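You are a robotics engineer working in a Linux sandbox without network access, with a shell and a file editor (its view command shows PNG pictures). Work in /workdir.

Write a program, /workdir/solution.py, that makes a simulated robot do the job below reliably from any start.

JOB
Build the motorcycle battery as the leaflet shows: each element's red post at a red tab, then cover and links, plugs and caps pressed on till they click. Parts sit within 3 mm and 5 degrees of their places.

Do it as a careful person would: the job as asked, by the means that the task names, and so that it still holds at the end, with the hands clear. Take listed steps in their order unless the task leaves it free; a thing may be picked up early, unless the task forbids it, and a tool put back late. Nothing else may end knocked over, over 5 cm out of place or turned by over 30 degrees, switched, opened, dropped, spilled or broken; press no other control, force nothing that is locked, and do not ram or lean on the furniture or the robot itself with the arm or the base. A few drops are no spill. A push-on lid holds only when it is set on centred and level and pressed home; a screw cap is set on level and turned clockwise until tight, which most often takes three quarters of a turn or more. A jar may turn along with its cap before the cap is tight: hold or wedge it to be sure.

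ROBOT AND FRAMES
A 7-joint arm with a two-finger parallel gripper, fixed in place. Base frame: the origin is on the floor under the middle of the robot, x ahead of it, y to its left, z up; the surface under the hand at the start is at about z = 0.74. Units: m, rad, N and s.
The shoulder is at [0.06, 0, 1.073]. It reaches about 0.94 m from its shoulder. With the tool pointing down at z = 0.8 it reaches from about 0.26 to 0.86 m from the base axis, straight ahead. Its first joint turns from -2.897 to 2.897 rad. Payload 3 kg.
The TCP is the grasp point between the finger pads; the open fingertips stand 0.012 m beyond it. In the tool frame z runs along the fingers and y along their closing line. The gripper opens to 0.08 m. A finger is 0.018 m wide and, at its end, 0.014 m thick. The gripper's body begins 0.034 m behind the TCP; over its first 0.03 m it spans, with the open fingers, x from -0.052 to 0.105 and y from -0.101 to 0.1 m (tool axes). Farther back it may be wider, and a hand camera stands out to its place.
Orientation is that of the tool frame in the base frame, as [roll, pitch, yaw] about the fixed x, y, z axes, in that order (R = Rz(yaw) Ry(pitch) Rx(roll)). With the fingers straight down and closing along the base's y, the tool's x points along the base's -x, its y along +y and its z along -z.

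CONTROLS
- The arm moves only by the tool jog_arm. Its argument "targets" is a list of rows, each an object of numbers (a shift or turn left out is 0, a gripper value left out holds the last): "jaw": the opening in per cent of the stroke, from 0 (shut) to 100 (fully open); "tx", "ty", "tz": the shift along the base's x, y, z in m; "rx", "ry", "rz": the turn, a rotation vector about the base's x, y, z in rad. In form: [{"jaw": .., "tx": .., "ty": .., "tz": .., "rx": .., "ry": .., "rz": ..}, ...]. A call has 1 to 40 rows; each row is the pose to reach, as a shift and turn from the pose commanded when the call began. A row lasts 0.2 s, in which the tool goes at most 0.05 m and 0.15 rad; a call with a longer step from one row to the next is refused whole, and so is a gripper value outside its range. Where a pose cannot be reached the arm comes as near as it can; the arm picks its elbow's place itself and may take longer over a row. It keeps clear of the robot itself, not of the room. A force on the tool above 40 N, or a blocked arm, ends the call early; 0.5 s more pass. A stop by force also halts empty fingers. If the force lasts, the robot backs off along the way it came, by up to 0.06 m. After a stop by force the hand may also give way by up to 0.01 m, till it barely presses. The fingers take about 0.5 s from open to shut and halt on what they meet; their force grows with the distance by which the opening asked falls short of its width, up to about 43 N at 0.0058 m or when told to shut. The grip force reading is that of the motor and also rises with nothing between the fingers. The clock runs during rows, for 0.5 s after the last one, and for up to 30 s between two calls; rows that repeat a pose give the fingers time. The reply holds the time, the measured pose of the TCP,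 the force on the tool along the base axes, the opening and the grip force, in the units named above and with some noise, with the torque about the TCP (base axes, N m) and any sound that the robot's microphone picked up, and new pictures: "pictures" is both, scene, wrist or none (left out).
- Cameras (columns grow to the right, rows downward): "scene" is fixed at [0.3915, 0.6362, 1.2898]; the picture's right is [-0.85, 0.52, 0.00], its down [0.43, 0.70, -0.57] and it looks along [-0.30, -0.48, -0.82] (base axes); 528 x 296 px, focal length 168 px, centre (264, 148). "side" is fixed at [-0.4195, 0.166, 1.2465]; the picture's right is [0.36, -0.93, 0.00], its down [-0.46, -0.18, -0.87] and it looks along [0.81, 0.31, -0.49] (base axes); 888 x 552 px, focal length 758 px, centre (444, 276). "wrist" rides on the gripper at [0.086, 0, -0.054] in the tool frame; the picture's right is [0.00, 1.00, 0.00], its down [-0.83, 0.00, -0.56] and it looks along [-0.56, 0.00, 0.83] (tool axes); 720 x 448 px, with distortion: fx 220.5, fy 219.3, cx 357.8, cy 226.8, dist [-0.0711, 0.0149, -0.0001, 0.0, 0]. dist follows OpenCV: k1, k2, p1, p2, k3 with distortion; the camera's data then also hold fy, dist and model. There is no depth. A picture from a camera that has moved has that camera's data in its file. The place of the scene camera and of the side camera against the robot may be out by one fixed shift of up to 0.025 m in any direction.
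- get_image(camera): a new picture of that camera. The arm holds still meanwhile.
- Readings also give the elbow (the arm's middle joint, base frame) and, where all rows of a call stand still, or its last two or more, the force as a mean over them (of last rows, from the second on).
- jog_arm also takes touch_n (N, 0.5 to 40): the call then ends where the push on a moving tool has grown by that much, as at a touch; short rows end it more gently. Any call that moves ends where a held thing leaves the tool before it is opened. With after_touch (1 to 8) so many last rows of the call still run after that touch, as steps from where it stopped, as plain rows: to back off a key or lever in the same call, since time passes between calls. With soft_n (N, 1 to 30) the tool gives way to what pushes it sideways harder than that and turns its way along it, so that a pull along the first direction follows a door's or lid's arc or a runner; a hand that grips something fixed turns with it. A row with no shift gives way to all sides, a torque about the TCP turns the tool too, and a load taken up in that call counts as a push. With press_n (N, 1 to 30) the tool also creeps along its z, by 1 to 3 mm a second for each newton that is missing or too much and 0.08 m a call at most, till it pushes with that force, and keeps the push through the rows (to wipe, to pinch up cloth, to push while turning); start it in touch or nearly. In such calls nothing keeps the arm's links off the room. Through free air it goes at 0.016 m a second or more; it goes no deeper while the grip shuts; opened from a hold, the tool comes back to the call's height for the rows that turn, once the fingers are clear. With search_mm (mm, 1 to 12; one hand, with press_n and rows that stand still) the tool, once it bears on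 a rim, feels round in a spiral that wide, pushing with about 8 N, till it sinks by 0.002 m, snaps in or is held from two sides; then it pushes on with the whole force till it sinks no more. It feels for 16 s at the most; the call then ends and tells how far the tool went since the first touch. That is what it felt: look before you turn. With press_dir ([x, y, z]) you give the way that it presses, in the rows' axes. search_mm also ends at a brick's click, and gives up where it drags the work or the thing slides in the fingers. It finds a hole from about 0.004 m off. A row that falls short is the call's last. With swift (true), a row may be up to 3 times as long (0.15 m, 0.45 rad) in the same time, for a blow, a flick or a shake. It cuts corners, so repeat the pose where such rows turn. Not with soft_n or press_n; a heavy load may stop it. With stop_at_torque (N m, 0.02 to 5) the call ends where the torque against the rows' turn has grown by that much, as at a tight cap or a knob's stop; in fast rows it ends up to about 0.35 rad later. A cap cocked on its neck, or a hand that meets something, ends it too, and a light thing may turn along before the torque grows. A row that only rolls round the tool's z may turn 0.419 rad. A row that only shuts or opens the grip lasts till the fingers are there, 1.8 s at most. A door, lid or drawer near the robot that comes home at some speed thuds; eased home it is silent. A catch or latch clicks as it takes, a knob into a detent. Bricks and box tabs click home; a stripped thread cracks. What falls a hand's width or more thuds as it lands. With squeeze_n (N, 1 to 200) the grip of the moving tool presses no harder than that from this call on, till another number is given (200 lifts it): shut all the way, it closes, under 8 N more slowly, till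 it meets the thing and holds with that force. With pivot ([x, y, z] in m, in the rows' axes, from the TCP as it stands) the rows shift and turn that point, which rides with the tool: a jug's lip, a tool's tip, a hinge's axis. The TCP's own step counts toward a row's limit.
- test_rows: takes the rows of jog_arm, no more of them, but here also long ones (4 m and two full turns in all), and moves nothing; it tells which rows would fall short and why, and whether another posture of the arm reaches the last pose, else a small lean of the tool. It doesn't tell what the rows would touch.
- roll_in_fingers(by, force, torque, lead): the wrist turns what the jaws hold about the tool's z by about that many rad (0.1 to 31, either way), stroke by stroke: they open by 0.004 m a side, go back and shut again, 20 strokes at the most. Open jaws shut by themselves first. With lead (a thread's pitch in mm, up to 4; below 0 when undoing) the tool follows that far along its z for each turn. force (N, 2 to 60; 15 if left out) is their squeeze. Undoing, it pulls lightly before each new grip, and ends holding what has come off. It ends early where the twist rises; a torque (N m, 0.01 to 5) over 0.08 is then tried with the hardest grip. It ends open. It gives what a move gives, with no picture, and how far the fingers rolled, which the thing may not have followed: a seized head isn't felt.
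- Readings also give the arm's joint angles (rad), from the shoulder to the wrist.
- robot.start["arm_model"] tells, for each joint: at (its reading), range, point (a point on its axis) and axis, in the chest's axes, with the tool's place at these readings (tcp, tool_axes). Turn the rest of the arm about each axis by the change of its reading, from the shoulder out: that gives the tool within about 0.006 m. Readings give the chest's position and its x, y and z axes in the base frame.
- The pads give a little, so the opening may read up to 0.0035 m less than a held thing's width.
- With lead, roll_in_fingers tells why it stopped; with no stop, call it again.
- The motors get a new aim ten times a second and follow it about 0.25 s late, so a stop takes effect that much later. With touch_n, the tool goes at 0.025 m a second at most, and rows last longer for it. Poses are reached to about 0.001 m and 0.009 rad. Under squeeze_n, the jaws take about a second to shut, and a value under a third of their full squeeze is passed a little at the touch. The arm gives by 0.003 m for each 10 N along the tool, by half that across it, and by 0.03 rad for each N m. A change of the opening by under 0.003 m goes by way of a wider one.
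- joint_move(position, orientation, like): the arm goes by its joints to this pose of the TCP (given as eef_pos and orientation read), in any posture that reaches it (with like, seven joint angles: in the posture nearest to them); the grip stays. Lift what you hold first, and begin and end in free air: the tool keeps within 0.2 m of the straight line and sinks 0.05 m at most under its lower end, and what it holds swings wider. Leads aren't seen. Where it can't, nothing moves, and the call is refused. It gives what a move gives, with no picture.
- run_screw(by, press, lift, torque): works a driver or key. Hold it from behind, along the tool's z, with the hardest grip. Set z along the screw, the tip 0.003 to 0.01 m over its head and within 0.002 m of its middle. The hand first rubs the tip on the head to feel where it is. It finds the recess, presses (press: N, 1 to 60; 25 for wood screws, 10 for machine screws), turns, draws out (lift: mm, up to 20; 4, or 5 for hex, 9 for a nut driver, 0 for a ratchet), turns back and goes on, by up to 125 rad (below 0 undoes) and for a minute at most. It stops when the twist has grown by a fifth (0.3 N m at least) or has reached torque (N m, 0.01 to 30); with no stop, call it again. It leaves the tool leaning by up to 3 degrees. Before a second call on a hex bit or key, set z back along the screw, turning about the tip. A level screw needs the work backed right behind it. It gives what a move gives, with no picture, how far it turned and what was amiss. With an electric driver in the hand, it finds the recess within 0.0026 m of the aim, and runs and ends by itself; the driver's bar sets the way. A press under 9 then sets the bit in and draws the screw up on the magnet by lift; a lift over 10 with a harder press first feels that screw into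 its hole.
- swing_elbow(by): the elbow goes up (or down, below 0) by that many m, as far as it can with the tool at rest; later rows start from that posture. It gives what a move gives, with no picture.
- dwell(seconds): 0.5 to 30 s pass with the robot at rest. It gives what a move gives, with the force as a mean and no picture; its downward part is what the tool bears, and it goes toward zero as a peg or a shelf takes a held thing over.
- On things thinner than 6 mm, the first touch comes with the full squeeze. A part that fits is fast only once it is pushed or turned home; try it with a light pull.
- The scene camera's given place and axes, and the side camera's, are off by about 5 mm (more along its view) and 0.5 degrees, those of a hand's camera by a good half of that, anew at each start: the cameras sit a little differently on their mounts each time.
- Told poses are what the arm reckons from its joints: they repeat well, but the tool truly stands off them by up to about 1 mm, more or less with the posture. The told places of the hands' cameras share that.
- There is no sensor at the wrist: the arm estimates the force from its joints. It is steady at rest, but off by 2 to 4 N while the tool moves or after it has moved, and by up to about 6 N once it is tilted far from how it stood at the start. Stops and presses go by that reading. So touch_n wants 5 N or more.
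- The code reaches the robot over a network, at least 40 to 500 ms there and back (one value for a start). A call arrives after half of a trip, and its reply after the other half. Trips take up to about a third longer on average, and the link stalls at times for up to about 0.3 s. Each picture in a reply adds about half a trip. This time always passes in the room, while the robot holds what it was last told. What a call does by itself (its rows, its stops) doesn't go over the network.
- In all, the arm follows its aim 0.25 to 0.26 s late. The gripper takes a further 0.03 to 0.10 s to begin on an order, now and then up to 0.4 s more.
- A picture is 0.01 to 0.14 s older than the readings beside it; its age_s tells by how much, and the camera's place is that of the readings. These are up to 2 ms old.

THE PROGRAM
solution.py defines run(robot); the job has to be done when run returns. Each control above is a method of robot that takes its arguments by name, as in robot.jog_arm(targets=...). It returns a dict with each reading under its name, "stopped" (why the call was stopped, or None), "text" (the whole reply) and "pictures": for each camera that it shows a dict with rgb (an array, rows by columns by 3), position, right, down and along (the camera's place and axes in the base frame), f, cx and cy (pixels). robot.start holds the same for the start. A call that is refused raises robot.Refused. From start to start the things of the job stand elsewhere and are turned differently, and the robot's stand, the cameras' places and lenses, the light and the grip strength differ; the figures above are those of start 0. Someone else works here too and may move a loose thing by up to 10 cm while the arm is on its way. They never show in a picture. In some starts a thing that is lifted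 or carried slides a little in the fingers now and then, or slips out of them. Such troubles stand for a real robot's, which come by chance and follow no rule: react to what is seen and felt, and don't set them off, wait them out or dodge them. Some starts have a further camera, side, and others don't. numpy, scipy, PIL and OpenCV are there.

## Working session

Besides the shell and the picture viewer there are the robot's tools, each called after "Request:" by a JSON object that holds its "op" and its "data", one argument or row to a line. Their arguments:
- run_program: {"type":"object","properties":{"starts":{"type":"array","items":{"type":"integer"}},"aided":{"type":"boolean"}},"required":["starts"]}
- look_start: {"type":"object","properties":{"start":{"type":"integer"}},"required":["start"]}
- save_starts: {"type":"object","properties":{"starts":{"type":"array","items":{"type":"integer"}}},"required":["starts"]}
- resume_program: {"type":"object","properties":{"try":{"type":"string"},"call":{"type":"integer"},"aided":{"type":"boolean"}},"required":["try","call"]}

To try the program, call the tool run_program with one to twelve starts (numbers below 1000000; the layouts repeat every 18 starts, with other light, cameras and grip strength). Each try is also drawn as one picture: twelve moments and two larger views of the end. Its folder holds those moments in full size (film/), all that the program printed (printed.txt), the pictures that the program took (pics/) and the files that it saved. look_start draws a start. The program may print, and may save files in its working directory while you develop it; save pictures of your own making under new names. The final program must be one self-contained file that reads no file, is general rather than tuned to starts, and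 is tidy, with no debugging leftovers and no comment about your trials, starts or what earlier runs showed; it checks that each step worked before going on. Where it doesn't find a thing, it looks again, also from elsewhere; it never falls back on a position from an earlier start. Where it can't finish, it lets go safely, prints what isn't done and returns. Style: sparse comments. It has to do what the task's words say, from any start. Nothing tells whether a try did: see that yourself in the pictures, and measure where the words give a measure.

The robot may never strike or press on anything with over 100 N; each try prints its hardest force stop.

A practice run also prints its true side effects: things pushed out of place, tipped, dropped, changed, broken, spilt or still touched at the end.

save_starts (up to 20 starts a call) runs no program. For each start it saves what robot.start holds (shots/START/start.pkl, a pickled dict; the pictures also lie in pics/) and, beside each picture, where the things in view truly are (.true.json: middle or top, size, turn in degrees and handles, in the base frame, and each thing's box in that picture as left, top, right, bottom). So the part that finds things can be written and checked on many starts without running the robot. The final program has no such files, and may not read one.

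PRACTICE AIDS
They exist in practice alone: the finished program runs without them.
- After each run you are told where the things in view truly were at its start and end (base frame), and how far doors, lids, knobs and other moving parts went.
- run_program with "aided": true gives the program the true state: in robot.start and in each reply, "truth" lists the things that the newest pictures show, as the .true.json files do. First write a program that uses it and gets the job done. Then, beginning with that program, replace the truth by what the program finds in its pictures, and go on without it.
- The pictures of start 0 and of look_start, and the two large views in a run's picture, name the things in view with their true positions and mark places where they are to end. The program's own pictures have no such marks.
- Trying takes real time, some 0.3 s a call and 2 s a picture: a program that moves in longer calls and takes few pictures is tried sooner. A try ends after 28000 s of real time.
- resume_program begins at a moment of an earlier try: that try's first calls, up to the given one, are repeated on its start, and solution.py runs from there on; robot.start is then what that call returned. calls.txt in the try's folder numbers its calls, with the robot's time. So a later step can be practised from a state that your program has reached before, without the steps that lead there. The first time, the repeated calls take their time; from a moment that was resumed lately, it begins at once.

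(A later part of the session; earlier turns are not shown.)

Request:
{"op": "run_program", "data": {
  "starts": [58,60,66,67,68,69,70,71,72,73,74,75]
}}

```text
start 58: the program ran to its end; ended at 1396 s after 599 calls; force stops 0; side effects: none; picture: runs/031_start58/film.png
truly, at the start (base frame, m): cell element middle [0.375, 0.46, 0.801], turned -45.0 degrees; cell element middle [0.424, 0.41, 0.801], turned -45.0 degrees; cell element middle [0.474, 0.361, 0.801], turned -45.0 degrees; cell element middle [0.467, 0.552, 0.801], turned -45.0 degrees; cell element middle [0.516, 0.502, 0.801], turned -45.0 degrees; cell element middle [0.566, 0.453, 0.801], turned -45.0 degrees; motorcycle battery cover middle [0.919, 0.134, 0.753], turned -45.0 degrees; cell link middle [0.749, 0.111, 0.751], turned -12.0 degrees; cell link middle [0.803, 0.089, 0.751], turned 45.0 degrees; cell link middle [0.826, 0.033, 0.751], turned 45.0 degrees; cell link middle [0.868, -0.054, 0.751], turned 32.0 degrees; cell link middle [0.916, -0.086, 0.751], turned -66.0 degrees; push-in vent plug middle [0.6, 0.193, 0.753], turned 17.0 degrees; push-in vent plug middle [0.558, 0.113, 0.753], turned 172.0 degrees; push-in vent plug middle [0.645, 0.104, 0.758], turned -45.0 degrees; push-in vent plug middle [0.677, 0.072, 0.758], turned -45.0 degrees
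truly, at the end (base frame, m): cell element middle [0.656, 0.285, 0.808], turned -45.0 degrees; cell element middle [0.703, 0.238, 0.808], turned -45.0 degrees; cell element middle [0.68, 0.261, 0.808], turned 137.0 degrees; cell element middle [0.61, 0.331, 0.808], turned -45.0 degrees; cell element middle [0.634, 0.308, 0.808], turned 135.0 degrees; cell element middle [0.727, 0.215, 0.808], turned 135.0 degrees; motorcycle battery cover middle [0.668, 0.273, 0.852], turned -45.0 degrees; cell link middle [0.734, 0.245, 0.865], turned 135.0 degrees; cell link middle [0.641, 0.338, 0.865], turned 135.0 degrees; cell link middle [0.687, 0.292, 0.865], turned 135.0 degrees; cell link middle [0.626, 0.278, 0.865], turned 135.0 degrees; cell link middle [0.674, 0.231, 0.865], turned 135.0 degrees; push-in vent plug middle [0.703, 0.238, 0.87], turned -39.0 degrees; push-in vent plug middle [0.633, 0.308, 0.87], turned -134.0 degrees; push-in vent plug middle [0.68, 0.261, 0.87], turned 25.0 degrees; push-in vent plug middle [0.657, 0.284, 0.87], turned -145.0 degrees
element 2: stopped in row 6: the held thing left the tool; the commanded pose is now the measured one
cover: stopped in row 1: the held thing left the tool; the commanded pose is now the measured one
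link 5-6: stopped in row 13: the held thing left the tool; the commanded pose is now the measured one
link 5-6: stopped in row 6: the held thing left the tool; the commanded pose is now the measured one
link 2-3: the fingers didn't close on the link as they should
the battery is built
calls 599 real 1511 s cpu 224 mem 571

start 60: the program ran to its end; ended at 1042 s after 472 calls; force stops 0; side effects: none; picture: runs/031_start60/film.png
truly, at the start (base frame, m): cell element middle [-0.01, 0.49, 0.801], turned 0.0 degrees; cell element middle [0.06, 0.49, 0.801], turned 0.0 degrees; cell element middle [0.13, 0.49, 0.801], turned 0.0 degrees; cell element middle [-0.01, 0.62, 0.801], turned 0.0 degrees; cell element middle [0.06, 0.62, 0.801], turned 0.0 degrees; cell element middle [0.13, 0.62, 0.801], turned 0.0 degrees; motorcycle battery cover middle [0.612, 0.665, 0.753], turned -8.0 degrees; cell link middle [0.496, 0.536, 0.751], turned 95.0 degrees; cell link middle [0.552, 0.489, 0.751], turned -23.0 degrees; cell link middle [0.634, 0.54, 0.751], turned -36.0 degrees; cell link middle [0.7, 0.438, 0.751], turned 104.0 degrees; cell link middle [0.735, 0.524, 0.751], turned 54.0 degrees; push-in vent plug middle [0.291, 0.379, 0.753], turned -160.0 degrees; push-in vent plug middle [0.386, 0.398, 0.753], turned -26.0 degrees; push-in vent plug middle [0.377, 0.341, 0.753], turned -167.0 degrees; push-in vent plug middle [0.432, 0.368, 0.753], turned -135.0 degrees
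truly, at the end (base frame, m): cell element middle [0.247, 0.565, 0.808], turned 0.0 degrees; cell element middle [0.281, 0.566, 0.808], turned 180.0 degrees; cell element middle [0.346, 0.565, 0.808], turned -180.0 degrees; cell element middle [0.313, 0.565, 0.808], turned 0.0 degrees; cell element middle [0.379, 0.566, 0.808], turned 0.0 degrees; cell element middle [0.413, 0.564, 0.808], turned 180.0 degrees; motorcycle battery cover middle [0.33, 0.565, 0.852], turned 0.0 degrees; cell link middle [0.297, 0.539, 0.865], turned 0.0 degrees; cell link middle [0.264, 0.591, 0.865], turned 0.0 degrees; cell link middle [0.396, 0.591, 0.865], turned 180.0 degrees; cell link middle [0.33, 0.591, 0.865], turned -179.0 degrees; cell link middle [0.363, 0.54, 0.865], turned -179.0 degrees; push-in vent plug middle [0.248, 0.565, 0.87], turned -180.0 degrees; push-in vent plug middle [0.314, 0.565, 0.87], turned -76.0 degrees; push-in vent plug middle [0.281, 0.565, 0.87], turned -116.0 degrees; push-in vent plug middle [0.347, 0.565, 0.87], turned -6.0 degrees
plug 3: stopped in row 13: the held thing left the tool; the commanded pose is now the measured one
the battery is built
calls 472 real 1195 s cpu 121 mem 420

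start 66: the program ran to its end; ended at 702 s after 380 calls; force stops 0; side effects: none; picture: runs/031_start66/film.png
truly, at the start (base frame, m): cell element middle [-0.01, 0.54, 0.801], turned 0.0 degrees; cell element middle [0.06, 0.54, 0.801], turned 0.0 degrees; cell element middle [0.13, 0.54, 0.801], turned 0.0 degrees; cell element middle [-0.01, 0.67, 0.801], turned 0.0 degrees; cell element middle [0.06, 0.67, 0.801], turned 0.0 degrees; cell element middle [0.13, 0.67, 0.801], turned 0.0 degrees; motorcycle battery cover middle [0.583, 0.695, 0.753], turned 1.0 degrees; cell link middle [0.483, 0.549, 0.751], turned 71.0 degrees; cell link middle [0.554, 0.55, 0.751], turned 77.0 degrees; cell link middle [0.636, 0.5, 0.751], turned 96.0 degrees; cell link middle [0.636, 0.562, 0.751], turned 161.0 degrees; cell link middle [0.701, 0.483, 0.751], turned 38.0 degrees; push-in vent plug middle [0.287, 0.504, 0.753], turned 25.0 degrees; push-in vent plug middle [0.338, 0.431, 0.753], turned -78.0 degrees; push-in vent plug middle [0.421, 0.506, 0.753], turned -168.0 degrees; push-in vent plug middle [0.438, 0.451, 0.753], turned -60.0 degrees
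truly, at the end (base frame, m): cell element middle [0.247, 0.615, 0.808], turned 0.0 degrees; cell element middle [0.281, 0.615, 0.808], turned -180.0 degrees; cell element middle [0.346, 0.615, 0.808], turned -180.0 degrees; cell element middle [0.313, 0.616, 0.808], turned 0.0 degrees; cell element middle [0.379, 0.616, 0.808], turned 0.0 degrees; cell element middle [0.413, 0.615, 0.808], turned -180.0 degrees; motorcycle battery cover middle [0.33, 0.615, 0.852], turned 0.0 degrees; cell link middle [0.363, 0.589, 0.865], turned 1.0 degrees; cell link middle [0.264, 0.641, 0.865], turned -179.0 degrees; cell link middle [0.33, 0.641, 0.865], turned -180.0 degrees; cell link middle [0.297, 0.589, 0.865], turned -180.0 degrees; cell link middle [0.396, 0.642, 0.865], turned -180.0 degrees; push-in vent plug middle [0.347, 0.615, 0.87], turned 75.0 degrees; push-in vent plug middle [0.281, 0.615, 0.87], turned -37.0 degrees; push-in vent plug middle [0.38, 0.615, 0.87], turned -110.0 degrees; push-in vent plug middle [0.314, 0.615, 0.87], turned -120.0 degrees
the battery is built
calls 380 real 947 s cpu 80 mem 470

start 67: the program ran to its end; ended at 718 s after 388 calls; force stops 0; side effects: none; picture: runs/031_start67/film.png
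truly, at the start (base frame, m): cell element middle [0.304, 0.389, 0.801], turned -45.0 degrees; cell element middle [0.354, 0.339, 0.801], turned -45.0 degrees; cell element middle [0.403, 0.29, 0.801], turned -45.0 degrees; cell element middle [0.396, 0.481, 0.801], turned -45.0 degrees; cell element middle [0.445, 0.431, 0.801], turned -45.0 degrees; cell element middle [0.495, 0.382, 0.801], turned -45.0 degrees; motorcycle battery cover middle [0.885, 0.049, 0.753], turned -59.0 degrees; cell link middle [0.681, 0.04, 0.751], turned -39.0 degrees; cell link middle [0.746, 0.008, 0.751], turned 48.0 degrees; cell link middle [0.754, 0.153, 0.751], turned 83.0 degrees; cell link middle [0.797, -0.063, 0.751], turned 150.0 degrees; cell link middle [0.722, -0.177, 0.751], turned -22.0 degrees; push-in vent plug middle [0.422, 0.08, 0.753], turned 178.0 degrees; push-in vent plug middle [0.508, 0.021, 0.753], turned 31.0 degrees; push-in vent plug middle [0.481, 0.055, 0.753], turned -43.0 degrees; push-in vent plug middle [0.571, -0.017, 0.749], turned -47.0 degrees
truly, at the end (base frame, m): cell element middle [0.586, 0.213, 0.808], turned -45.0 degrees; cell element middle [0.54, 0.26, 0.808], turned -45.0 degrees; cell element middle [0.609, 0.191, 0.808], turned 135.0 degrees; cell element middle [0.632, 0.167, 0.808], turned -45.0 degrees; cell element middle [0.563, 0.236, 0.808], turned 135.0 degrees; cell element middle [0.656, 0.142, 0.808], turned 135.0 degrees; motorcycle battery cover middle [0.598, 0.202, 0.852], turned -45.0 degrees; cell link middle [0.57, 0.266, 0.865], turned -46.0 degrees; cell link middle [0.616, 0.22, 0.865], turned 135.0 degrees; cell link middle [0.603, 0.16, 0.865], turned 135.0 degrees; cell link middle [0.663, 0.174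, 0.865], turned 134.0 degrees; cell link middle [0.556, 0.206, 0.865], turned 135.0 degrees; push-in vent plug middle [0.563, 0.237, 0.87], turned -127.0 degrees; push-in vent plug middle [0.586, 0.213, 0.87], turned -64.0 degrees; push-in vent plug middle [0.609, 0.19, 0.87], turned 32.0 degrees; push-in vent plug middle [0.633, 0.166, 0.87], turned 78.0 degrees
the battery is built
calls 388 real 960 s cpu 88 mem 445

start 68: the program ran to its end; ended at 722 s after 396 calls; force stops 0; side effects: none; picture: runs/031_start68/film.png
truly, at the start (base frame, m): cell element middle [-0.01, 0.44, 0.801], turned 0.0 degrees; cell element middle [0.06, 0.44, 0.801], turned 0.0 degrees; cell element middle [0.13, 0.44, 0.801], turned 0.0 degrees; cell element middle [-0.01, 0.57, 0.801], turned 0.0 degrees; cell element middle [0.06, 0.57, 0.801], turned 0.0 degrees; cell element middle [0.13, 0.57, 0.801], turned 0.0 degrees; motorcycle battery cover middle [0.631, 0.62, 0.753], turned -15.0 degrees; cell link middle [0.502, 0.488, 0.751], turned 91.0 degrees; cell link middle [0.554, 0.479, 0.751], turned 101.0 degrees; cell link middle [0.596, 0.411, 0.751], turned 133.0 degrees; cell link middle [0.679, 0.455, 0.751], turned 63.0 degrees; cell link middle [0.76, 0.401, 0.751], turned 88.0 degrees; push-in vent plug middle [0.265, 0.397, 0.753], turned -5.0 degrees; push-in vent plug middle [0.393, 0.329, 0.749], turned 164.0 degrees; push-in vent plug middle [0.453, 0.324, 0.753], turned 95.0 degrees; push-in vent plug middle [0.489, 0.435, 0.753], turned 59.0 degrees
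truly, at the end (base frame, m): cell element middle [0.313, 0.516, 0.808], turned 0.0 degrees; cell element middle [0.281, 0.515, 0.808], turned -180.0 degrees; cell element middle [0.346, 0.515, 0.808], turned -180.0 degrees; cell element middle [0.248, 0.515, 0.808], turned 0.0 degrees; cell element middle [0.379, 0.516, 0.808], turned 0.0 degrees; cell element middle [0.413, 0.515, 0.808], turned 179.0 degrees; motorcycle battery cover middle [0.331, 0.515, 0.852], turned 0.0 degrees; cell link middle [0.364, 0.489, 0.865], turned -180.0 degrees; cell link middle [0.265, 0.541, 0.865], turned -179.0 degrees; cell link middle [0.33, 0.541, 0.865], turned -180.0 degrees; cell link middle [0.397, 0.541, 0.865], turned 0.0 degrees; cell link middle [0.298, 0.489, 0.865], turned -180.0 degrees; push-in vent plug middle [0.348, 0.515, 0.87], turned 56.0 degrees; push-in vent plug middle [0.381, 0.515, 0.87], turned 69.0 degrees; push-in vent plug middle [0.249, 0.515, 0.87], turned 86.0 degrees; push-in vent plug middle [0.315, 0.515, 0.87], turned -20.0 degrees
the battery is built
calls 396 real 987 s cpu 94 mem 471

start 69: the program ran to its end; ended at 675 s after 373 calls; force stops 0; side effects: none; picture: runs/031_start69/film.png
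truly, at the start (base frame, m): cell element middle [0.339, 0.424, 0.801], turned -45.0 degrees; cell element middle [0.389, 0.375, 0.801], turned -45.0 degrees; cell element middle [0.438, 0.325, 0.801], turned -45.0 degrees; cell element middle [0.431, 0.516, 0.801], turned -45.0 degrees; cell element middle [0.481, 0.467, 0.801], turned -45.0 degrees; cell element middle [0.53, 0.417, 0.801], turned -45.0 degrees; motorcycle battery cover middle [0.879, 0.096, 0.753], turned -43.0 degrees; cell link middle [0.719, 0.072, 0.751], turned 30.0 degrees; cell link middle [0.766, 0.029, 0.751], turned -137.0 degrees; cell link middle [0.836, -0.015, 0.751], turned -107.0 degrees; cell link middle [0.787, -0.091, 0.751], turned -2.0 degrees; cell link middle [0.819, -0.178, 0.751], turned -14.0 degrees; push-in vent plug middle [0.418, 0.173, 0.753], turned -149.0 degrees; push-in vent plug middle [0.513, 0.085, 0.753], turned 44.0 degrees; push-in vent plug middle [0.61, 0.069, 0.758], turned -45.0 degrees; push-in vent plug middle [0.656, -0.058, 0.753], turned 4.0 degrees
truly, at the end (base frame, m): cell element middle [0.575, 0.296, 0.808], turned -45.0 degrees; cell element middle [0.597, 0.272, 0.808], turned 135.0 degrees; cell element middle [0.645, 0.225, 0.808], turned 135.0 degrees; cell element middle [0.622, 0.249, 0.808], turned -44.0 degrees; cell element middle [0.668, 0.202, 0.808], turned -45.0 degrees; cell element middle [0.692, 0.178, 0.808], turned 135.0 degrees; motorcycle battery cover middle [0.632, 0.237, 0.852], turned -45.0 degrees; cell link middle [0.638, 0.195, 0.865], turned -44.0 degrees; cell link middle [0.604, 0.302, 0.865], turned -45.0 degrees; cell link middle [0.591, 0.242, 0.865], turned -45.0 degrees; cell link middle [0.652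, 0.255, 0.865], turned 136.0 degrees; cell link middle [0.698, 0.209, 0.865], turned 136.0 degrees; push-in vent plug middle [0.644, 0.225, 0.87], turned -83.0 degrees; push-in vent plug middle [0.621, 0.248, 0.87], turned -31.0 degrees; push-in vent plug middle [0.574, 0.295, 0.87], turned -85.0 degrees; push-in vent plug middle [0.691, 0.178, 0.87], turned 40.0 degrees
the battery is built
calls 373 real 936 s cpu 81 mem 445

start 70: the program ran to its end; ended at 687 s after 379 calls; force stops 0; side effects: none; picture: runs/031_start70/film.png
truly, at the start (base frame, m): cell element middle [0.269, 0.636, 0.801], turned -45.0 degrees; cell element middle [0.318, 0.587, 0.801], turned -45.0 degrees; cell element middle [0.368, 0.537, 0.801], turned -45.0 degrees; cell element middle [0.36, 0.728, 0.801], turned -45.0 degrees; cell element middle [0.41, 0.679, 0.801], turned -45.0 degrees; cell element middle [0.459, 0.629, 0.801], turned -45.0 degrees; motorcycle battery cover middle [0.884, 0.288, 0.753], turned -22.0 degrees; cell link middle [0.638, 0.278, 0.751], turned -142.0 degrees; cell link middle [0.72, 0.353, 0.751], turned -38.0 degrees; cell link middle [0.708, 0.23, 0.751], turned 65.0 degrees; cell link middle [0.771, 0.168, 0.751], turned -81.0 degrees; cell link middle [0.816, 0.065, 0.751], turned 21.0 degrees; push-in vent plug middle [0.393, 0.364, 0.753], turned 48.0 degrees; push-in vent plug middle [0.535, 0.324, 0.753], turned -28.0 degrees; push-in vent plug middle [0.678, 0.334, 0.753], turned 12.0 degrees; push-in vent plug middle [0.554, 0.191, 0.753], turned 7.0 degrees
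truly, at the end (base frame, m): cell element middle [0.551, 0.462, 0.808], turned -45.0 degrees; cell element middle [0.504, 0.508, 0.808], turned -45.0 degrees; cell element middle [0.597, 0.415, 0.808], turned -45.0 degrees; cell element middle [0.621, 0.391, 0.808], turned 135.0 degrees; cell element middle [0.575, 0.437, 0.808], turned 135.0 degrees; cell element middle [0.528, 0.485, 0.808], turned 135.0 degrees; motorcycle battery cover middle [0.563, 0.449, 0.852], turned -45.0 degrees; cell link middle [0.568, 0.408, 0.865], turned 135.0 degrees; cell link middle [0.628, 0.422, 0.865], turned -45.0 degrees; cell link middle [0.582, 0.468, 0.865], turned 135.0 degrees; cell link middle [0.535, 0.514, 0.865], turned -45.0 degrees; cell link middle [0.521, 0.456, 0.865], turned 136.0 degrees; push-in vent plug middle [0.528, 0.484, 0.87], turned 83.0 degrees; push-in vent plug middle [0.598, 0.414, 0.87], turned 77.0 degrees; push-in vent plug middle [0.575, 0.438, 0.87], turned -43.0 degrees; push-in vent plug middle [0.621, 0.391, 0.87], turned 2.0 degrees
the battery is built
calls 379 real 955 s cpu 83 mem 430

start 71: the program ran to its end; ended at 1193 s after 551 calls; force stops 0; side effects: none; picture: runs/031_start71/film.png
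truly, at the start (base frame, m): cell element middle [-0.01, 0.49, 0.801], turned 0.0 degrees; cell element middle [0.06, 0.49, 0.801], turned 0.0 degrees; cell element middle [0.13, 0.49, 0.801], turned 0.0 degrees; cell element middle [-0.01, 0.62, 0.801], turned 0.0 degrees; cell element middle [0.06, 0.62, 0.801], turned 0.0 degrees; cell element middle [0.13, 0.62, 0.801], turned 0.0 degrees; motorcycle battery cover middle [0.615, 0.645, 0.753], turned 14.0 degrees; cell link middle [0.495, 0.527, 0.751], turned 88.0 degrees; cell link middle [0.539, 0.512, 0.751], turned 80.0 degrees; cell link middle [0.61, 0.465, 0.751], turned 92.0 degrees; cell link middle [0.682, 0.525, 0.751], turned -38.0 degrees; cell link middle [0.761, 0.415, 0.751], turned -147.0 degrees; push-in vent plug middle [0.262, 0.367, 0.753], turned 23.0 degrees; push-in vent plug middle [0.342, 0.469, 0.753], turned -143.0 degrees; push-in vent plug middle [0.452, 0.466, 0.753], turned 20.0 degrees; push-in vent plug middle [0.478, 0.43, 0.758], turned 0.0 degrees
truly, at the end (base frame, m): cell element middle [0.247, 0.565, 0.808], turned 0.0 degrees; cell element middle [0.378, 0.566, 0.808], turned 0.0 degrees; cell element middle [0.411, 0.566, 0.808], turned -180.0 degrees; cell element middle [0.313, 0.565, 0.808], turned 0.0 degrees; cell element middle [0.28, 0.565, 0.808], turned 180.0 degrees; cell element middle [0.346, 0.565, 0.808], turned 180.0 degrees; motorcycle battery cover middle [0.33, 0.565, 0.852], turned 0.0 degrees; cell link middle [0.395, 0.592, 0.865], turned 0.0 degrees; cell link middle [0.363, 0.539, 0.865], turned 1.0 degrees; cell link middle [0.263, 0.59, 0.865], turned -180.0 degrees; cell link middle [0.297, 0.538, 0.865], turned 0.0 degrees; cell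 link middle [0.33, 0.591, 0.865], turned 1.0 degrees; push-in vent plug middle [0.247, 0.564, 0.87], turned 13.0 degrees; push-in vent plug middle [0.379, 0.565, 0.87], turned 158.0 degrees; push-in vent plug middle [0.346, 0.565, 0.87], turned 0.0 degrees; push-in vent plug middle [0.412, 0.565, 0.87], turned -18.0 degrees
element 4: stopped in row 6: the held thing left the tool; the commanded pose is now the measured one
link 5-6: stopped in row 7: the held thing left the tool; the commanded pose is now the measured one
link 4-5: no way was found to take the link
the battery is built
calls 551 real 1332 s cpu 204 mem 521

start 72: the program ran to its end; ended at 728 s after 398 calls; force stops 0; side effects: none; picture: runs/031_start72/film.png
truly, at the start (base frame, m): cell element middle [-0.01, 0.44, 0.801], turned 0.0 degrees; cell element middle [0.06, 0.44, 0.801], turned 0.0 degrees; cell element middle [0.13, 0.44, 0.801], turned 0.0 degrees; cell element middle [-0.01, 0.57, 0.801], turned 0.0 degrees; cell element middle [0.06, 0.57, 0.801], turned 0.0 degrees; cell element middle [0.13, 0.57, 0.801], turned 0.0 degrees; motorcycle battery cover middle [0.604, 0.588, 0.753], turned 4.0 degrees; cell link middle [0.496, 0.442, 0.751], turned 105.0 degrees; cell link middle [0.549, 0.481, 0.751], turned 80.0 degrees; cell link middle [0.592, 0.464, 0.751], turned -92.0 degrees; cell link middle [0.689, 0.485, 0.751], turned -155.0 degrees; cell link middle [0.707, 0.384, 0.751], turned -133.0 degrees; push-in vent plug middle [0.228, 0.371, 0.753], turned -81.0 degrees; push-in vent plug middle [0.363, 0.334, 0.753], turned -79.0 degrees; push-in vent plug middle [0.423, 0.316, 0.753], turned 56.0 degrees; push-in vent plug middle [0.478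, 0.38, 0.758], turned 0.0 degrees
truly, at the end (base frame, m): cell element middle [0.248, 0.515, 0.808], turned 0.0 degrees; cell element middle [0.379, 0.516, 0.808], turned 0.0 degrees; cell element middle [0.346, 0.515, 0.808], turned 180.0 degrees; cell element middle [0.313, 0.516, 0.808], turned 0.0 degrees; cell element middle [0.281, 0.516, 0.808], turned 180.0 degrees; cell element middle [0.413, 0.514, 0.808], turned 180.0 degrees; motorcycle battery cover middle [0.33, 0.515, 0.852], turned 0.0 degrees; cell link middle [0.33, 0.541, 0.865], turned 180.0 degrees; cell link middle [0.298, 0.489, 0.865], turned -180.0 degrees; cell link middle [0.396, 0.541, 0.865], turned 0.0 degrees; cell link middle [0.363, 0.489, 0.865], turned 0.0 degrees; cell link middle [0.264, 0.541, 0.865], turned 0.0 degrees; push-in vent plug middle [0.38, 0.515, 0.87], turned -135.0 degrees; push-in vent plug middle [0.248, 0.515, 0.87], turned -90.0 degrees; push-in vent plug middle [0.281, 0.515, 0.87], turned 106.0 degrees; push-in vent plug middle [0.413, 0.515, 0.87], turned 0.0 degrees
element 2: stopped in row 6: the held thing left the tool; the commanded pose is now the measured one
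the battery is built
calls 398 real 973 s cpu 102 mem 621

start 73: the program ran to its end; ended at 763 s after 415 calls; force stops 0; side effects: none; picture: runs/031_start73/film.png
truly, at the start (base frame, m): cell element middle [0.269, 0.354, 0.801], turned -45.0 degrees; cell element middle [0.318, 0.304, 0.801], turned -45.0 degrees; cell element middle [0.368, 0.255, 0.801], turned -45.0 degrees; cell element middle [0.361, 0.446, 0.801], turned -45.0 degrees; cell element middle [0.41, 0.396, 0.801], turned -45.0 degrees; cell element middle [0.46, 0.347, 0.801], turned -45.0 degrees; motorcycle battery cover middle [0.822, 0.06, 0.753], turned -51.0 degrees; cell link middle [0.646, 0.038, 0.751], turned 44.0 degrees; cell link middle [0.673, -0.005, 0.751], turned 55.0 degrees; cell link middle [0.742, -0.052, 0.751], turned -107.0 degrees; cell link middle [0.667, -0.138, 0.751], turned 53.0 degrees; cell link middle [0.847, -0.162, 0.751], turned 124.0 degrees; push-in vent plug middle [0.435, 0.111, 0.753], turned -80.0 degrees; push-in vent plug middle [0.428, 0.016, 0.753], turned -158.0 degrees; push-in vent plug middle [0.558, 0.031, 0.749], turned -45.0 degrees; push-in vent plug middle [0.487, -0.016, 0.753], turned -118.0 degrees
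truly, at the end (base frame, m): cell element middle [0.597, 0.132, 0.808], turned -45.0 degrees; cell element middle [0.55, 0.179, 0.808], turned -45.0 degrees; cell element middle [0.574, 0.155, 0.808], turned 135.0 degrees; cell element middle [0.504, 0.225, 0.808], turned -45.0 degrees; cell element middle [0.528, 0.201, 0.808], turned 135.0 degrees; cell element middle [0.62, 0.107, 0.808], turned 135.0 degrees; motorcycle battery cover middle [0.562, 0.167, 0.852], turned -45.0 degrees; cell link middle [0.567, 0.125, 0.865], turned 135.0 degrees; cell link middle [0.52, 0.171, 0.865], turned -45.0 degrees; cell link middle [0.534, 0.231, 0.865], turned -45.0 degrees; cell link middle [0.58, 0.185, 0.865], turned 135.0 degrees; cell link middle [0.627, 0.139, 0.865], turned 134.0 degrees; push-in vent plug middle [0.504, 0.225, 0.87], turned -95.0 degrees; push-in vent plug middle [0.574, 0.155, 0.87], turned -73.0 degrees; push-in vent plug middle [0.597, 0.132, 0.87], turned -11.0 degrees; push-in vent plug middle [0.621, 0.109, 0.87], turned -123.0 degrees
the battery is built
calls 415 real 1011 s cpu 96 mem 451

start 74: the program ran to its end; ended at 948 s after 426 calls; force stops 0; side effects: none; picture: runs/031_start74/film.png
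truly, at the start (base frame, m): cell element middle [0.269, 0.354, 0.801], turned -45.0 degrees; cell element middle [0.318, 0.304, 0.801], turned -45.0 degrees; cell element middle [0.368, 0.255, 0.801], turned -45.0 degrees; cell element middle [0.361, 0.446, 0.801], turned -45.0 degrees; cell element middle [0.41, 0.396, 0.801], turned -45.0 degrees; cell element middle [0.46, 0.347, 0.801], turned -45.0 degrees; motorcycle battery cover middle [0.849, 0.041, 0.753], turned -66.0 degrees; cell link middle [0.65, 0.01, 0.751], turned -154.0 degrees; cell link middle [0.704, -0.005, 0.751], turned 45.0 degrees; cell link middle [0.721, -0.058, 0.751], turned -106.0 degrees; cell link middle [0.741, -0.113, 0.751], turned 45.0 degrees; cell link middle [0.753, -0.179, 0.751], turned 94.0 degrees; push-in vent plug middle [0.399, 0.053, 0.753], turned 166.0 degrees; push-in vent plug middle [0.458, 0.016, 0.753], turned 55.0 degrees; push-in vent plug middle [0.485, -0.024, 0.753], turned -63.0 degrees; push-in vent plug middle [0.574, 0.012, 0.749], turned 135.0 degrees
truly, at the end (base frame, m): cell element middle [0.55, 0.179, 0.808], turned -45.0 degrees; cell element middle [0.527, 0.202, 0.808], turned 135.0 degrees; cell element middle [0.575, 0.155, 0.808], turned 135.0 degrees; cell element middle [0.597, 0.132, 0.808], turned -45.0 degrees; cell element middle [0.504, 0.225, 0.808], turned -45.0 degrees; cell element middle [0.62, 0.108, 0.808], turned 135.0 degrees; motorcycle battery cover middle [0.562, 0.167, 0.852], turned -45.0 degrees; cell link middle [0.568, 0.126, 0.865], turned -45.0 degrees; cell link middle [0.521, 0.172, 0.865], turned 135.0 degrees; cell link middle [0.581, 0.185, 0.865], turned -45.0 degrees; cell link middle [0.627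, 0.139, 0.865], turned 134.0 degrees; cell link middle [0.535, 0.232, 0.865], turned 134.0 degrees; push-in vent plug middle [0.574, 0.155, 0.87], turned -110.0 degrees; push-in vent plug middle [0.528, 0.202, 0.87], turned 69.0 degrees; push-in vent plug middle [0.551, 0.178, 0.87], turned -150.0 degrees; push-in vent plug middle [0.597, 0.131, 0.87], turned 42.0 degrees
link 5-6: the fingers didn't close on the link as they should
the battery is built
calls 426 real 1103 s cpu 105 mem 452

start 75: the program ran to its end; ended at 944 s after 465 calls; force stops 0; side effects: none; picture: runs/031_start75/film.png
truly, at the start (base frame, m): cell element middle [-0.01, 0.49, 0.801], turned 0.0 degrees; cell element middle [0.06, 0.49, 0.801], turned 0.0 degrees; cell element middle [0.13, 0.49, 0.801], turned 0.0 degrees; cell element middle [-0.01, 0.62, 0.801], turned 0.0 degrees; cell element middle [0.06, 0.62, 0.801], turned 0.0 degrees; cell element middle [0.13, 0.62, 0.801], turned 0.0 degrees; motorcycle battery cover middle [0.579, 0.663, 0.753], turned 2.0 degrees; cell link middle [0.499, 0.518, 0.751], turned -167.0 degrees; cell link middle [0.569, 0.53, 0.751], turned 80.0 degrees; cell link middle [0.63, 0.506, 0.751], turned -94.0 degrees; cell link middle [0.702, 0.408, 0.751], turned -101.0 degrees; cell link middle [0.703, 0.509, 0.751], turned -108.0 degrees; push-in vent plug middle [0.303, 0.363, 0.753], turned 163.0 degrees; push-in vent plug middle [0.351, 0.374, 0.753], turned -93.0 degrees; push-in vent plug middle [0.429, 0.377, 0.753], turned -101.0 degrees; push-in vent plug middle [0.478, 0.43, 0.758], turned 0.0 degrees
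truly, at the end (base frame, m): cell element middle [0.314, 0.565, 0.808], turned 0.0 degrees; cell element middle [0.379, 0.565, 0.808], turned 0.0 degrees; cell element middle [0.413, 0.565, 0.808], turned -180.0 degrees; cell element middle [0.248, 0.564, 0.808], turned 1.0 degrees; cell element middle [0.282, 0.565, 0.808], turned -180.0 degrees; cell element middle [0.348, 0.566, 0.808], turned -180.0 degrees; motorcycle battery cover middle [0.33, 0.565, 0.852], turned 0.0 degrees; cell link middle [0.33, 0.592, 0.865], turned -180.0 degrees; cell link middle [0.264, 0.591, 0.865], turned -180.0 degrees; cell link middle [0.395, 0.591, 0.865], turned 0.0 degrees; cell link middle [0.297, 0.54, 0.865], turned 0.0 degrees; cell link middle [0.363, 0.54, 0.865], turned 1.0 degrees; push-in vent plug middle [0.28, 0.565, 0.87], turned 162.0 degrees; push-in vent plug middle [0.313, 0.565, 0.87], turned 177.0 degrees; push-in vent plug middle [0.247, 0.565, 0.87], turned -121.0 degrees; push-in vent plug middle [0.379, 0.566, 0.87], turned -79.0 degrees
element 4: stopped in row 6: the held thing left the tool; the commanded pose is now the measured one
link 1-2: stopped in row 2: the held thing left the tool; the commanded pose is now the measured one
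blue cap: stopped in row 2: the held thing left the tool; the commanded pose is now the measured one
the battery is built
calls 465 real 1151 s cpu 151 mem 462
```

```bash
cd /workdir; cp -r src backup/src_031; n=$(grep -n "link 5-6: stopped" runs/031_start71/trace.txt | cut -d: -f1); tail -n +$n runs/031_start71/trace.txt | grep -E "plan|EXAM|!!|SEATED|UNTANGLE|saw" | cut -c1-165 | awk '/saw/{s=$2$3$4$5$6$7; if(s==p)next; p=s} {print}' | head -70
```

```text
!! link 5-6: stopped in row 7: the held thing left the tool; the commanded pose is now the measured one
   saw [0, 0, 3, 6, 1, 1] cpu0.7
   saw [0, 0, 3, 6, 1, 2] cpu1.0
   EXAMINE link [ 284.9 -126.9    8.4] sup0.72 n530 [] cpu5.4
   plan link [164.6 -39.1  11.5] up1 cost11.2 pick [164.6 -39.1  13.5] h-182 t0 place [220.  -16.   13.5] h54 t0 stopover cpu2.2
   saw [0, 0, 3, 6, 1, 1] cpu0.9
   plan link [164.7 -39.1  11.5] up1 cost10.9 pick [164.7 -39.1  13.5] h-182 t0 place [220.  -16.   13.5] h54 t0 stopover cpu1.8
   plan link [219.7 -16.3  11.5] up1 cost1.0 pick [219.7 -16.3  24.5] h-216 t0 place [ 66.5  25.7 138.7] h-180 t0 seat cpu0.5
   plan link [220.  -16.1  11.5] up1 cost0.9 pick [220.  -16.1  24.5] h-216 t0 place [ 66.5  25.7 138.7] h-180 t0 seat cpu0.3
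   SEATED link 5-6 sup0.98 [-0.5  0.9  0.   0.   0.   0.2]
   plan link [352.4 -40.2  11.5] up1 cost7.1 pick [352.4 -40.2  15. ] h52 t15 place [-32.8 -26.6 128.7] h90 t15 seat cpu0.4
   saw [0, 0, 2, 6, 1, 1] cpu0.3
   plan link [352.  -40.8  11.5] up1 cost6.8 pick [352.  -40.8  15. ] h52 t15 place [-32.8 -26.6 128.7] h90 t15 seat cpu0.2
   SEATED link 2-3 sup0.90 [-0.2 -0.3  0.   0.   0.  -0.1]
   plan link [ 286.  -126.9    8.4] up0 cost20.0 pick [ 286.9 -125.7   15.9] h56 t15 place [220.  -18.6  15.8] h-90 t-50 stopover cpu3.3
   plan link [ 284.5 -127.3    8.4] up0 cost62.6 pick [ 284.6 -112.2   22.9] h90 t-30 place [344.9 -96.   22.9] h-180 t-30 pinch cpu3.1
   saw [0, 0, 1, 6, 1, 1] cpu0.6
   saw [0, 0, 2, 6, 1, 1] cpu0.6
   EXAMINE link [360.1 -95.8  10.7] sup0.76 n421 [] cpu4.8
   plan link [ 365.7 -103.6    8.9] up-0 cost16.1 pick [ 365.7 -102.2   16.4] h-270 t25 place [221.9 -17.7  15.8] h-42 t-40 stopover cpu2.8
   saw [0, 0, 1, 6, 1, 1] cpu0.5
   plan link [366.  -88.1   8.4] up0 cost26.0 pick [366.  -95.6  15.9] h-270 t15 place [ 323.8 -162.5   15.9] h-240 t15 stopover cpu3.3
   saw [0, 0, 2, 6, 1, 1] cpu0.5
   saw [0, 0, 1, 6, 1, 1] cpu0.5
   plan link [ 365.9 -103.5    8.4] up0 cost15.9 pick [ 365.9 -102.    15.9] h-270 t25 place [221.9 -17.7  15.8] h-42 t-40 stopover cpu3.1
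   saw [0, 0, 2, 6, 1, 1] cpu0.5
   saw [0, 0, 1, 6, 1, 1] cpu0.5
   plan link [365.9 -87.9   8.4] up0 cost26.0 pick [365.9 -95.4  15.9] h-270 t15 place [ 323.8 -162.5   15.9] h-240 t15 stopover cpu3.5
   saw [0, 0, 2, 6, 1, 1] cpu0.6
   saw [0, 0, 1, 6, 1, 1] cpu0.6
   plan link [ 365.8 -104.2    8.4] up0 cost15.9 pick [ 365.8 -102.7   15.9] h-269 t25 place [221.9 -17.7  15.8] h-42 t-40 stopover cpu3.6
   saw [0, 0, 2, 6, 1, 1] cpu0.4
   saw [0, 0, 1, 6, 1, 1] cpu0.8
   plan link [365.8 -88.1   8.4] up0 cost26.0 pick [365.9 -95.6  15.9] h-270 t15 place [ 323.8 -162.5   15.9] h-240 t15 stopover cpu3.5
   saw [0, 0, 2, 6, 1, 1] cpu0.6
   saw [0, 0, 1, 6, 1, 1] cpu0.8
   plan link [ 365.9 -103.4    8.4] up0 cost15.9 pick [ 365.9 -101.9   15.9] h-270 t25 place [221.9 -17.7  15.8] h-42 t-40 stopover cpu3.7
   saw [0, 0, 2, 6, 1, 1] cpu0.9
   saw [0, 0, 1, 6, 1, 1] cpu0.5
   plan link [366.  -88.1   8.4] up0 cost26.0 pick [366.  -95.6  15.9] h-270 t15 place [ 323.8 -162.5   15.9] h-240 t15 stopover cpu3.3
   saw [0, 0, 2, 6, 1, 1] cpu0.5
   saw [0, 0, 1, 6, 1, 1] cpu0.6
!! link 4-5: no way was found to take the link
   EXAMINE link [ 365.5 -104.1    8.4] sup0.89 n413 [] cpu6.5
   plan link [ 365.9 -103.6    8.6] up0 cost16.1 pick [ 365.9 -101.9   16. ] h-269 t24 place [221.9 -17.7  15.8] h-42 t-40 stopover cpu3.5
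   saw [0, 0, 2, 6, 1, 1] cpu0.6
   saw [0, 0, 1, 6, 1, 1] cpu0.8
   plan link [366.2 -87.4   8.4] up0 cost26.0 pick [366.2 -94.9  15.9] h-270 t15 place [ 323.8 -162.5   15.9] h-240 t15 stopover cpu3.7
   saw [0, 0, 2, 6, 1, 1] cpu0.5
   saw [0, 0, 1, 6, 1, 1] cpu0.6
   plan link [ 365.6 -104.1    8.4] up0 cost15.9 pick [ 365.5 -102.6   15.9] h-269 t25 place [221.9 -17.7  15.8] h-42 t-40 stopover cpu3.1
   saw [0, 0, 2, 6, 1, 1] cpu0.5
   saw [0, 0, 1, 6, 1, 1] cpu0.6
   plan link [366.  -88.1   8.4] up0 cost26.0 pick [366.  -95.6  15.9] h-270 t15 place [ 323.8 -162.5   15.9] h-240 t15 stopover cpu2.9
   saw [0, 0, 2, 6, 1, 1] cpu0.4
   saw [0, 0, 1, 6, 1, 1] cpu0.8
   plan link [ 365.4 -104.1    8.4] up0 cost15.9 pick [ 365.4 -102.6   15.9] h-269 t25 place [221.9 -17.7  15.8] h-42 t-40 stopover cpu4.2
   saw [0, 0, 2, 6, 1, 1] cpu1.0
   saw [0, 0, 1, 7, 1, 1] cpu0.6
   plan link [365.8 -88.3   8.4] up0 cost26.0 pick [365.8 -95.8  15.9] h-270 t15 place [ 323.8 -162.5   15.9] h-240 t15 stopover cpu2.8
   plan link [ 365.7 -103.3    8.4] up0 cost15.9 pick [ 365.7 -101.8   15.9] h-270 t25 place [221.9 -17.7  15.8] h-42 t-40 stopover cpu3.0
   saw [0, 0, 1, 6, 1, 1] cpu0.8
   plan link [220.4 -17.8  11.5] up1 cost0.9 pick [220.4 -17.8  24.5] h48 t0 place [ 32.9 -26.3 138.6] h-180 t0 seat cpu0.2
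   plan link [220.7 -17.4  11.5] up1 cost0.9 pick [220.7 -17.4  24.5] h48 t0 place [ 32.9 -26.3 138.6] h-180 t0 seat cpu0.2
   SEATED link 4-5 sup0.99 [-0.5  0.   0.   0.   0.   0.5]
   plan red cap [-142.4 -186.    13. ] up1 cost1.0 pick [-142.4 -186.    24.5] h-190 t0 place [-82.6 -26.5 138.2] h-240 t0 seat cpu0.5
   saw [0, 0, 0, 6, 1, 1] cpu0.6
   plan red cap [-142.8 -185.8   13. ] up1 cost1.0 pick [-142.8 -185.8   24.5] h-200 t0 place [-82.6 -26.5 138.2] h-240 t0 seat cpu0.4
   SEATED red cap sup0.62 [-0.5  0.9  0.   0.   0.   0. ]
   plan blue cap [ -52.1 -114.6   13. ] up1 cost1.0 pick [ -52.1 -114.6   24.5] h90 t5 place [ 82.7 -25.9 138.9] h-260 t5 seat cpu0.6
```

```bash
cd /workdir && ls && ls src backup | head -80 && cat build.sh && wc -l src/*.py && grep -n "def sight" -A75 src/g_*.py
```

```text
__pycache__
all_truth.txt
backup
build.sh
dev
pics
runs
shots
solution.py
src
start0
tools_list.py
tools_list2.py
backup:
solution_016.py
solution_028.py
src_016
src_021
src_024
src_025
src_026
src_028
src_031
src_pre_tidy

src:
a_geom.py
b_models.py
c_vision.py
d_world.py
e_arm.py
f_plan.py
g_job.py
#!/bin/bash
# RES=013_start16:140 (resume state), DROP=0.3 DROPKIND=link (practice drops), LAST=7 (only the first seats)
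cd /workdir; cat src/*.py > solution.py
[ "$1" = final ] || { echo "RES='$RES'; DROP=${DROP:-0}; DROPKIND='${DROPKIND:-.}'; LAST=${LAST:-0}" >> solution.py; cat dev/hooks.py >> solution.py; }
python3 -m py_compile solution.py; wc -l solution.py
   191 src/a_geom.py
   215 src/b_models.py
   290 src/c_vision.py
   503 src/d_world.py
   127 src/e_arm.py
   355 src/f_plan.py
   469 src/g_job.py
  2150 total
144:    def sight(self, seat):
145-        """Go over a part that suits the seat and find it afresh from there; gives the move to make with it."""
146-        kind, target = seat.kind, self.target(seat)
147-        headings = iter((90, 20, 160))
148-        for _ in range(8):
149-            if self.arm.is_tangled():
150-                self.arm.untangle()
151-            move = self.planner.plan(self.loose(kind), target)
152-            if move is None:
153-                heading = next(headings, None)
154-                if heading is None:
155-                    break
156-                self.survey(heading)
157-                for thing in self.world.of_kind(kind):
158-                    self.look_at(thing.middle, heading)
159-                continue
160-            hover = shift(z=60 if kind is ELEMENT else 80) @ move.pick
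161-            hover[2, 3] += max(0, Terrain(self.world).lift([hover], self.load())[0])
162-            expected = move.thing.middle
163-            view = self.look_from(hover)
164-            seen = [other for other in self.world.of_kind(kind)
165-                    if view in other.views and np.linalg.norm(other.middle - expected) < 15 * MM]
166-            if not seen:
167-                if move.thing in self.world.loose:
168-                    self.world.loose.remove(move.thing)
169-                view = self.look_at(expected)
170-                seen = [other for other in self.world.of_kind(kind)
171-                        if view in other.views and np.linalg.norm(other.middle - expected) < 5 * MM]
172-            move = seen and self.planner.plan(seen, target)
173-            if move:
174-                return move
175-        raise Trouble(f"no way was found to take the {kind.name}")
176-
177-    def haul(self, move):
178-        arm = self.arm
179-        self.travel(shift(z=25) @ move.pick, opening=move.width)
180-        if arm.lower(42 * MM, 9, 1.5 * MM) and abs(arm.pose[2, 3] - move.pick[2, 3]) < 6 * MM:
181-            end = pose(move.place[:3, 3] - move.pick[:3, 3]) @ arm.pose
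182-            arm.send([arm.pose] * 3 + between(arm.pose, end, 4 * MM), press_dir=[0, 0, -1],
183-                     press_n=14 if move.thing.kind is COVER else 24)
184-            move.thing.pose = pose((arm.pose - move.pick)[:3, 3] * [1, 1, 0]) @ move.thing.pose
185-            move.thing.views = []
186-        arm.send([shift(z=15) @ arm.pose])
187-        self.look_at(move.thing.middle)
188-
189-    def take(self, move):
190-        arm, thing = self.arm, move.thing
191-        self.planner.failed.append(move.pick)
192-        # The way in is as upright as the pads allow.
193-        up = unit(UP - move.pick[:3, 1] * move.pick[2, 1])
194-        up /= up[2]
195-        start = pose(22 * MM * up) @ move.pick
196-        if angle_between(arm.pose, start) > 15 or np.linalg.norm((arm.pose - start)[:2, 3]) > 15 * MM:
197-            self.travel(shift(z=38) @ start, opening=move.width + OPEN_TO_TAKE)
198-        arm.settle(start, opening=move.width + OPEN_TO_TAKE)
199-        arm.lower(arm.pose[2, 3] - move.pick[2, 3], 9, 4 * MM, up)
200-        if arm.pose[2, 3] - move.pick[2, 3] > 3 * MM:
201-            raise Trouble(f"the fingers met something on the way down to the {thing.kind.name}")
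202-        arm.grip(0)
203-        self.width = max(arm.width / MM, 7) if move.way == "pinch" else move.width
204-        if not self.has_grip():
205-            arm.grip(move.width + OPEN_TO_TAKE)
206-            raise Trouble(f"the fingers didn't close on the {thing.kind.name} as they should")
207-        self.planner.failed.pop()
208-        self.world.loose.remove(thing)
209-        self.held, self.origin = Thing(thing.kind, inverse(move.pick) @ thing.pose), thing.pose
210-
211-    def measure_grip(self, view):
212-        """Find how the part sits in the fingers, where it may have slid or tipped."""
213-        shape, needed, pivot = self.held.kind.shape, self.held.kind.needed, view.tool
214-        expected = pivot @ self.held.pose
215-        spread = (1.5, 0.5, 1.5, 0.5, 2, 0.5 if len(self.held.kind.spins) < 3 else 0)
216-        best = fit([view], shape, expected, spread, pivot=pivot)
217-        for x, z, tip in grid((0, -4, 4), (0, 4, 8), (0, -8, 8, -16, 16)):
218-            if best[1] < needed + 0.2:
219-                guess = pivot @ shift(x, 0, z) @ turn("y", tip) @ self.held.pose
```

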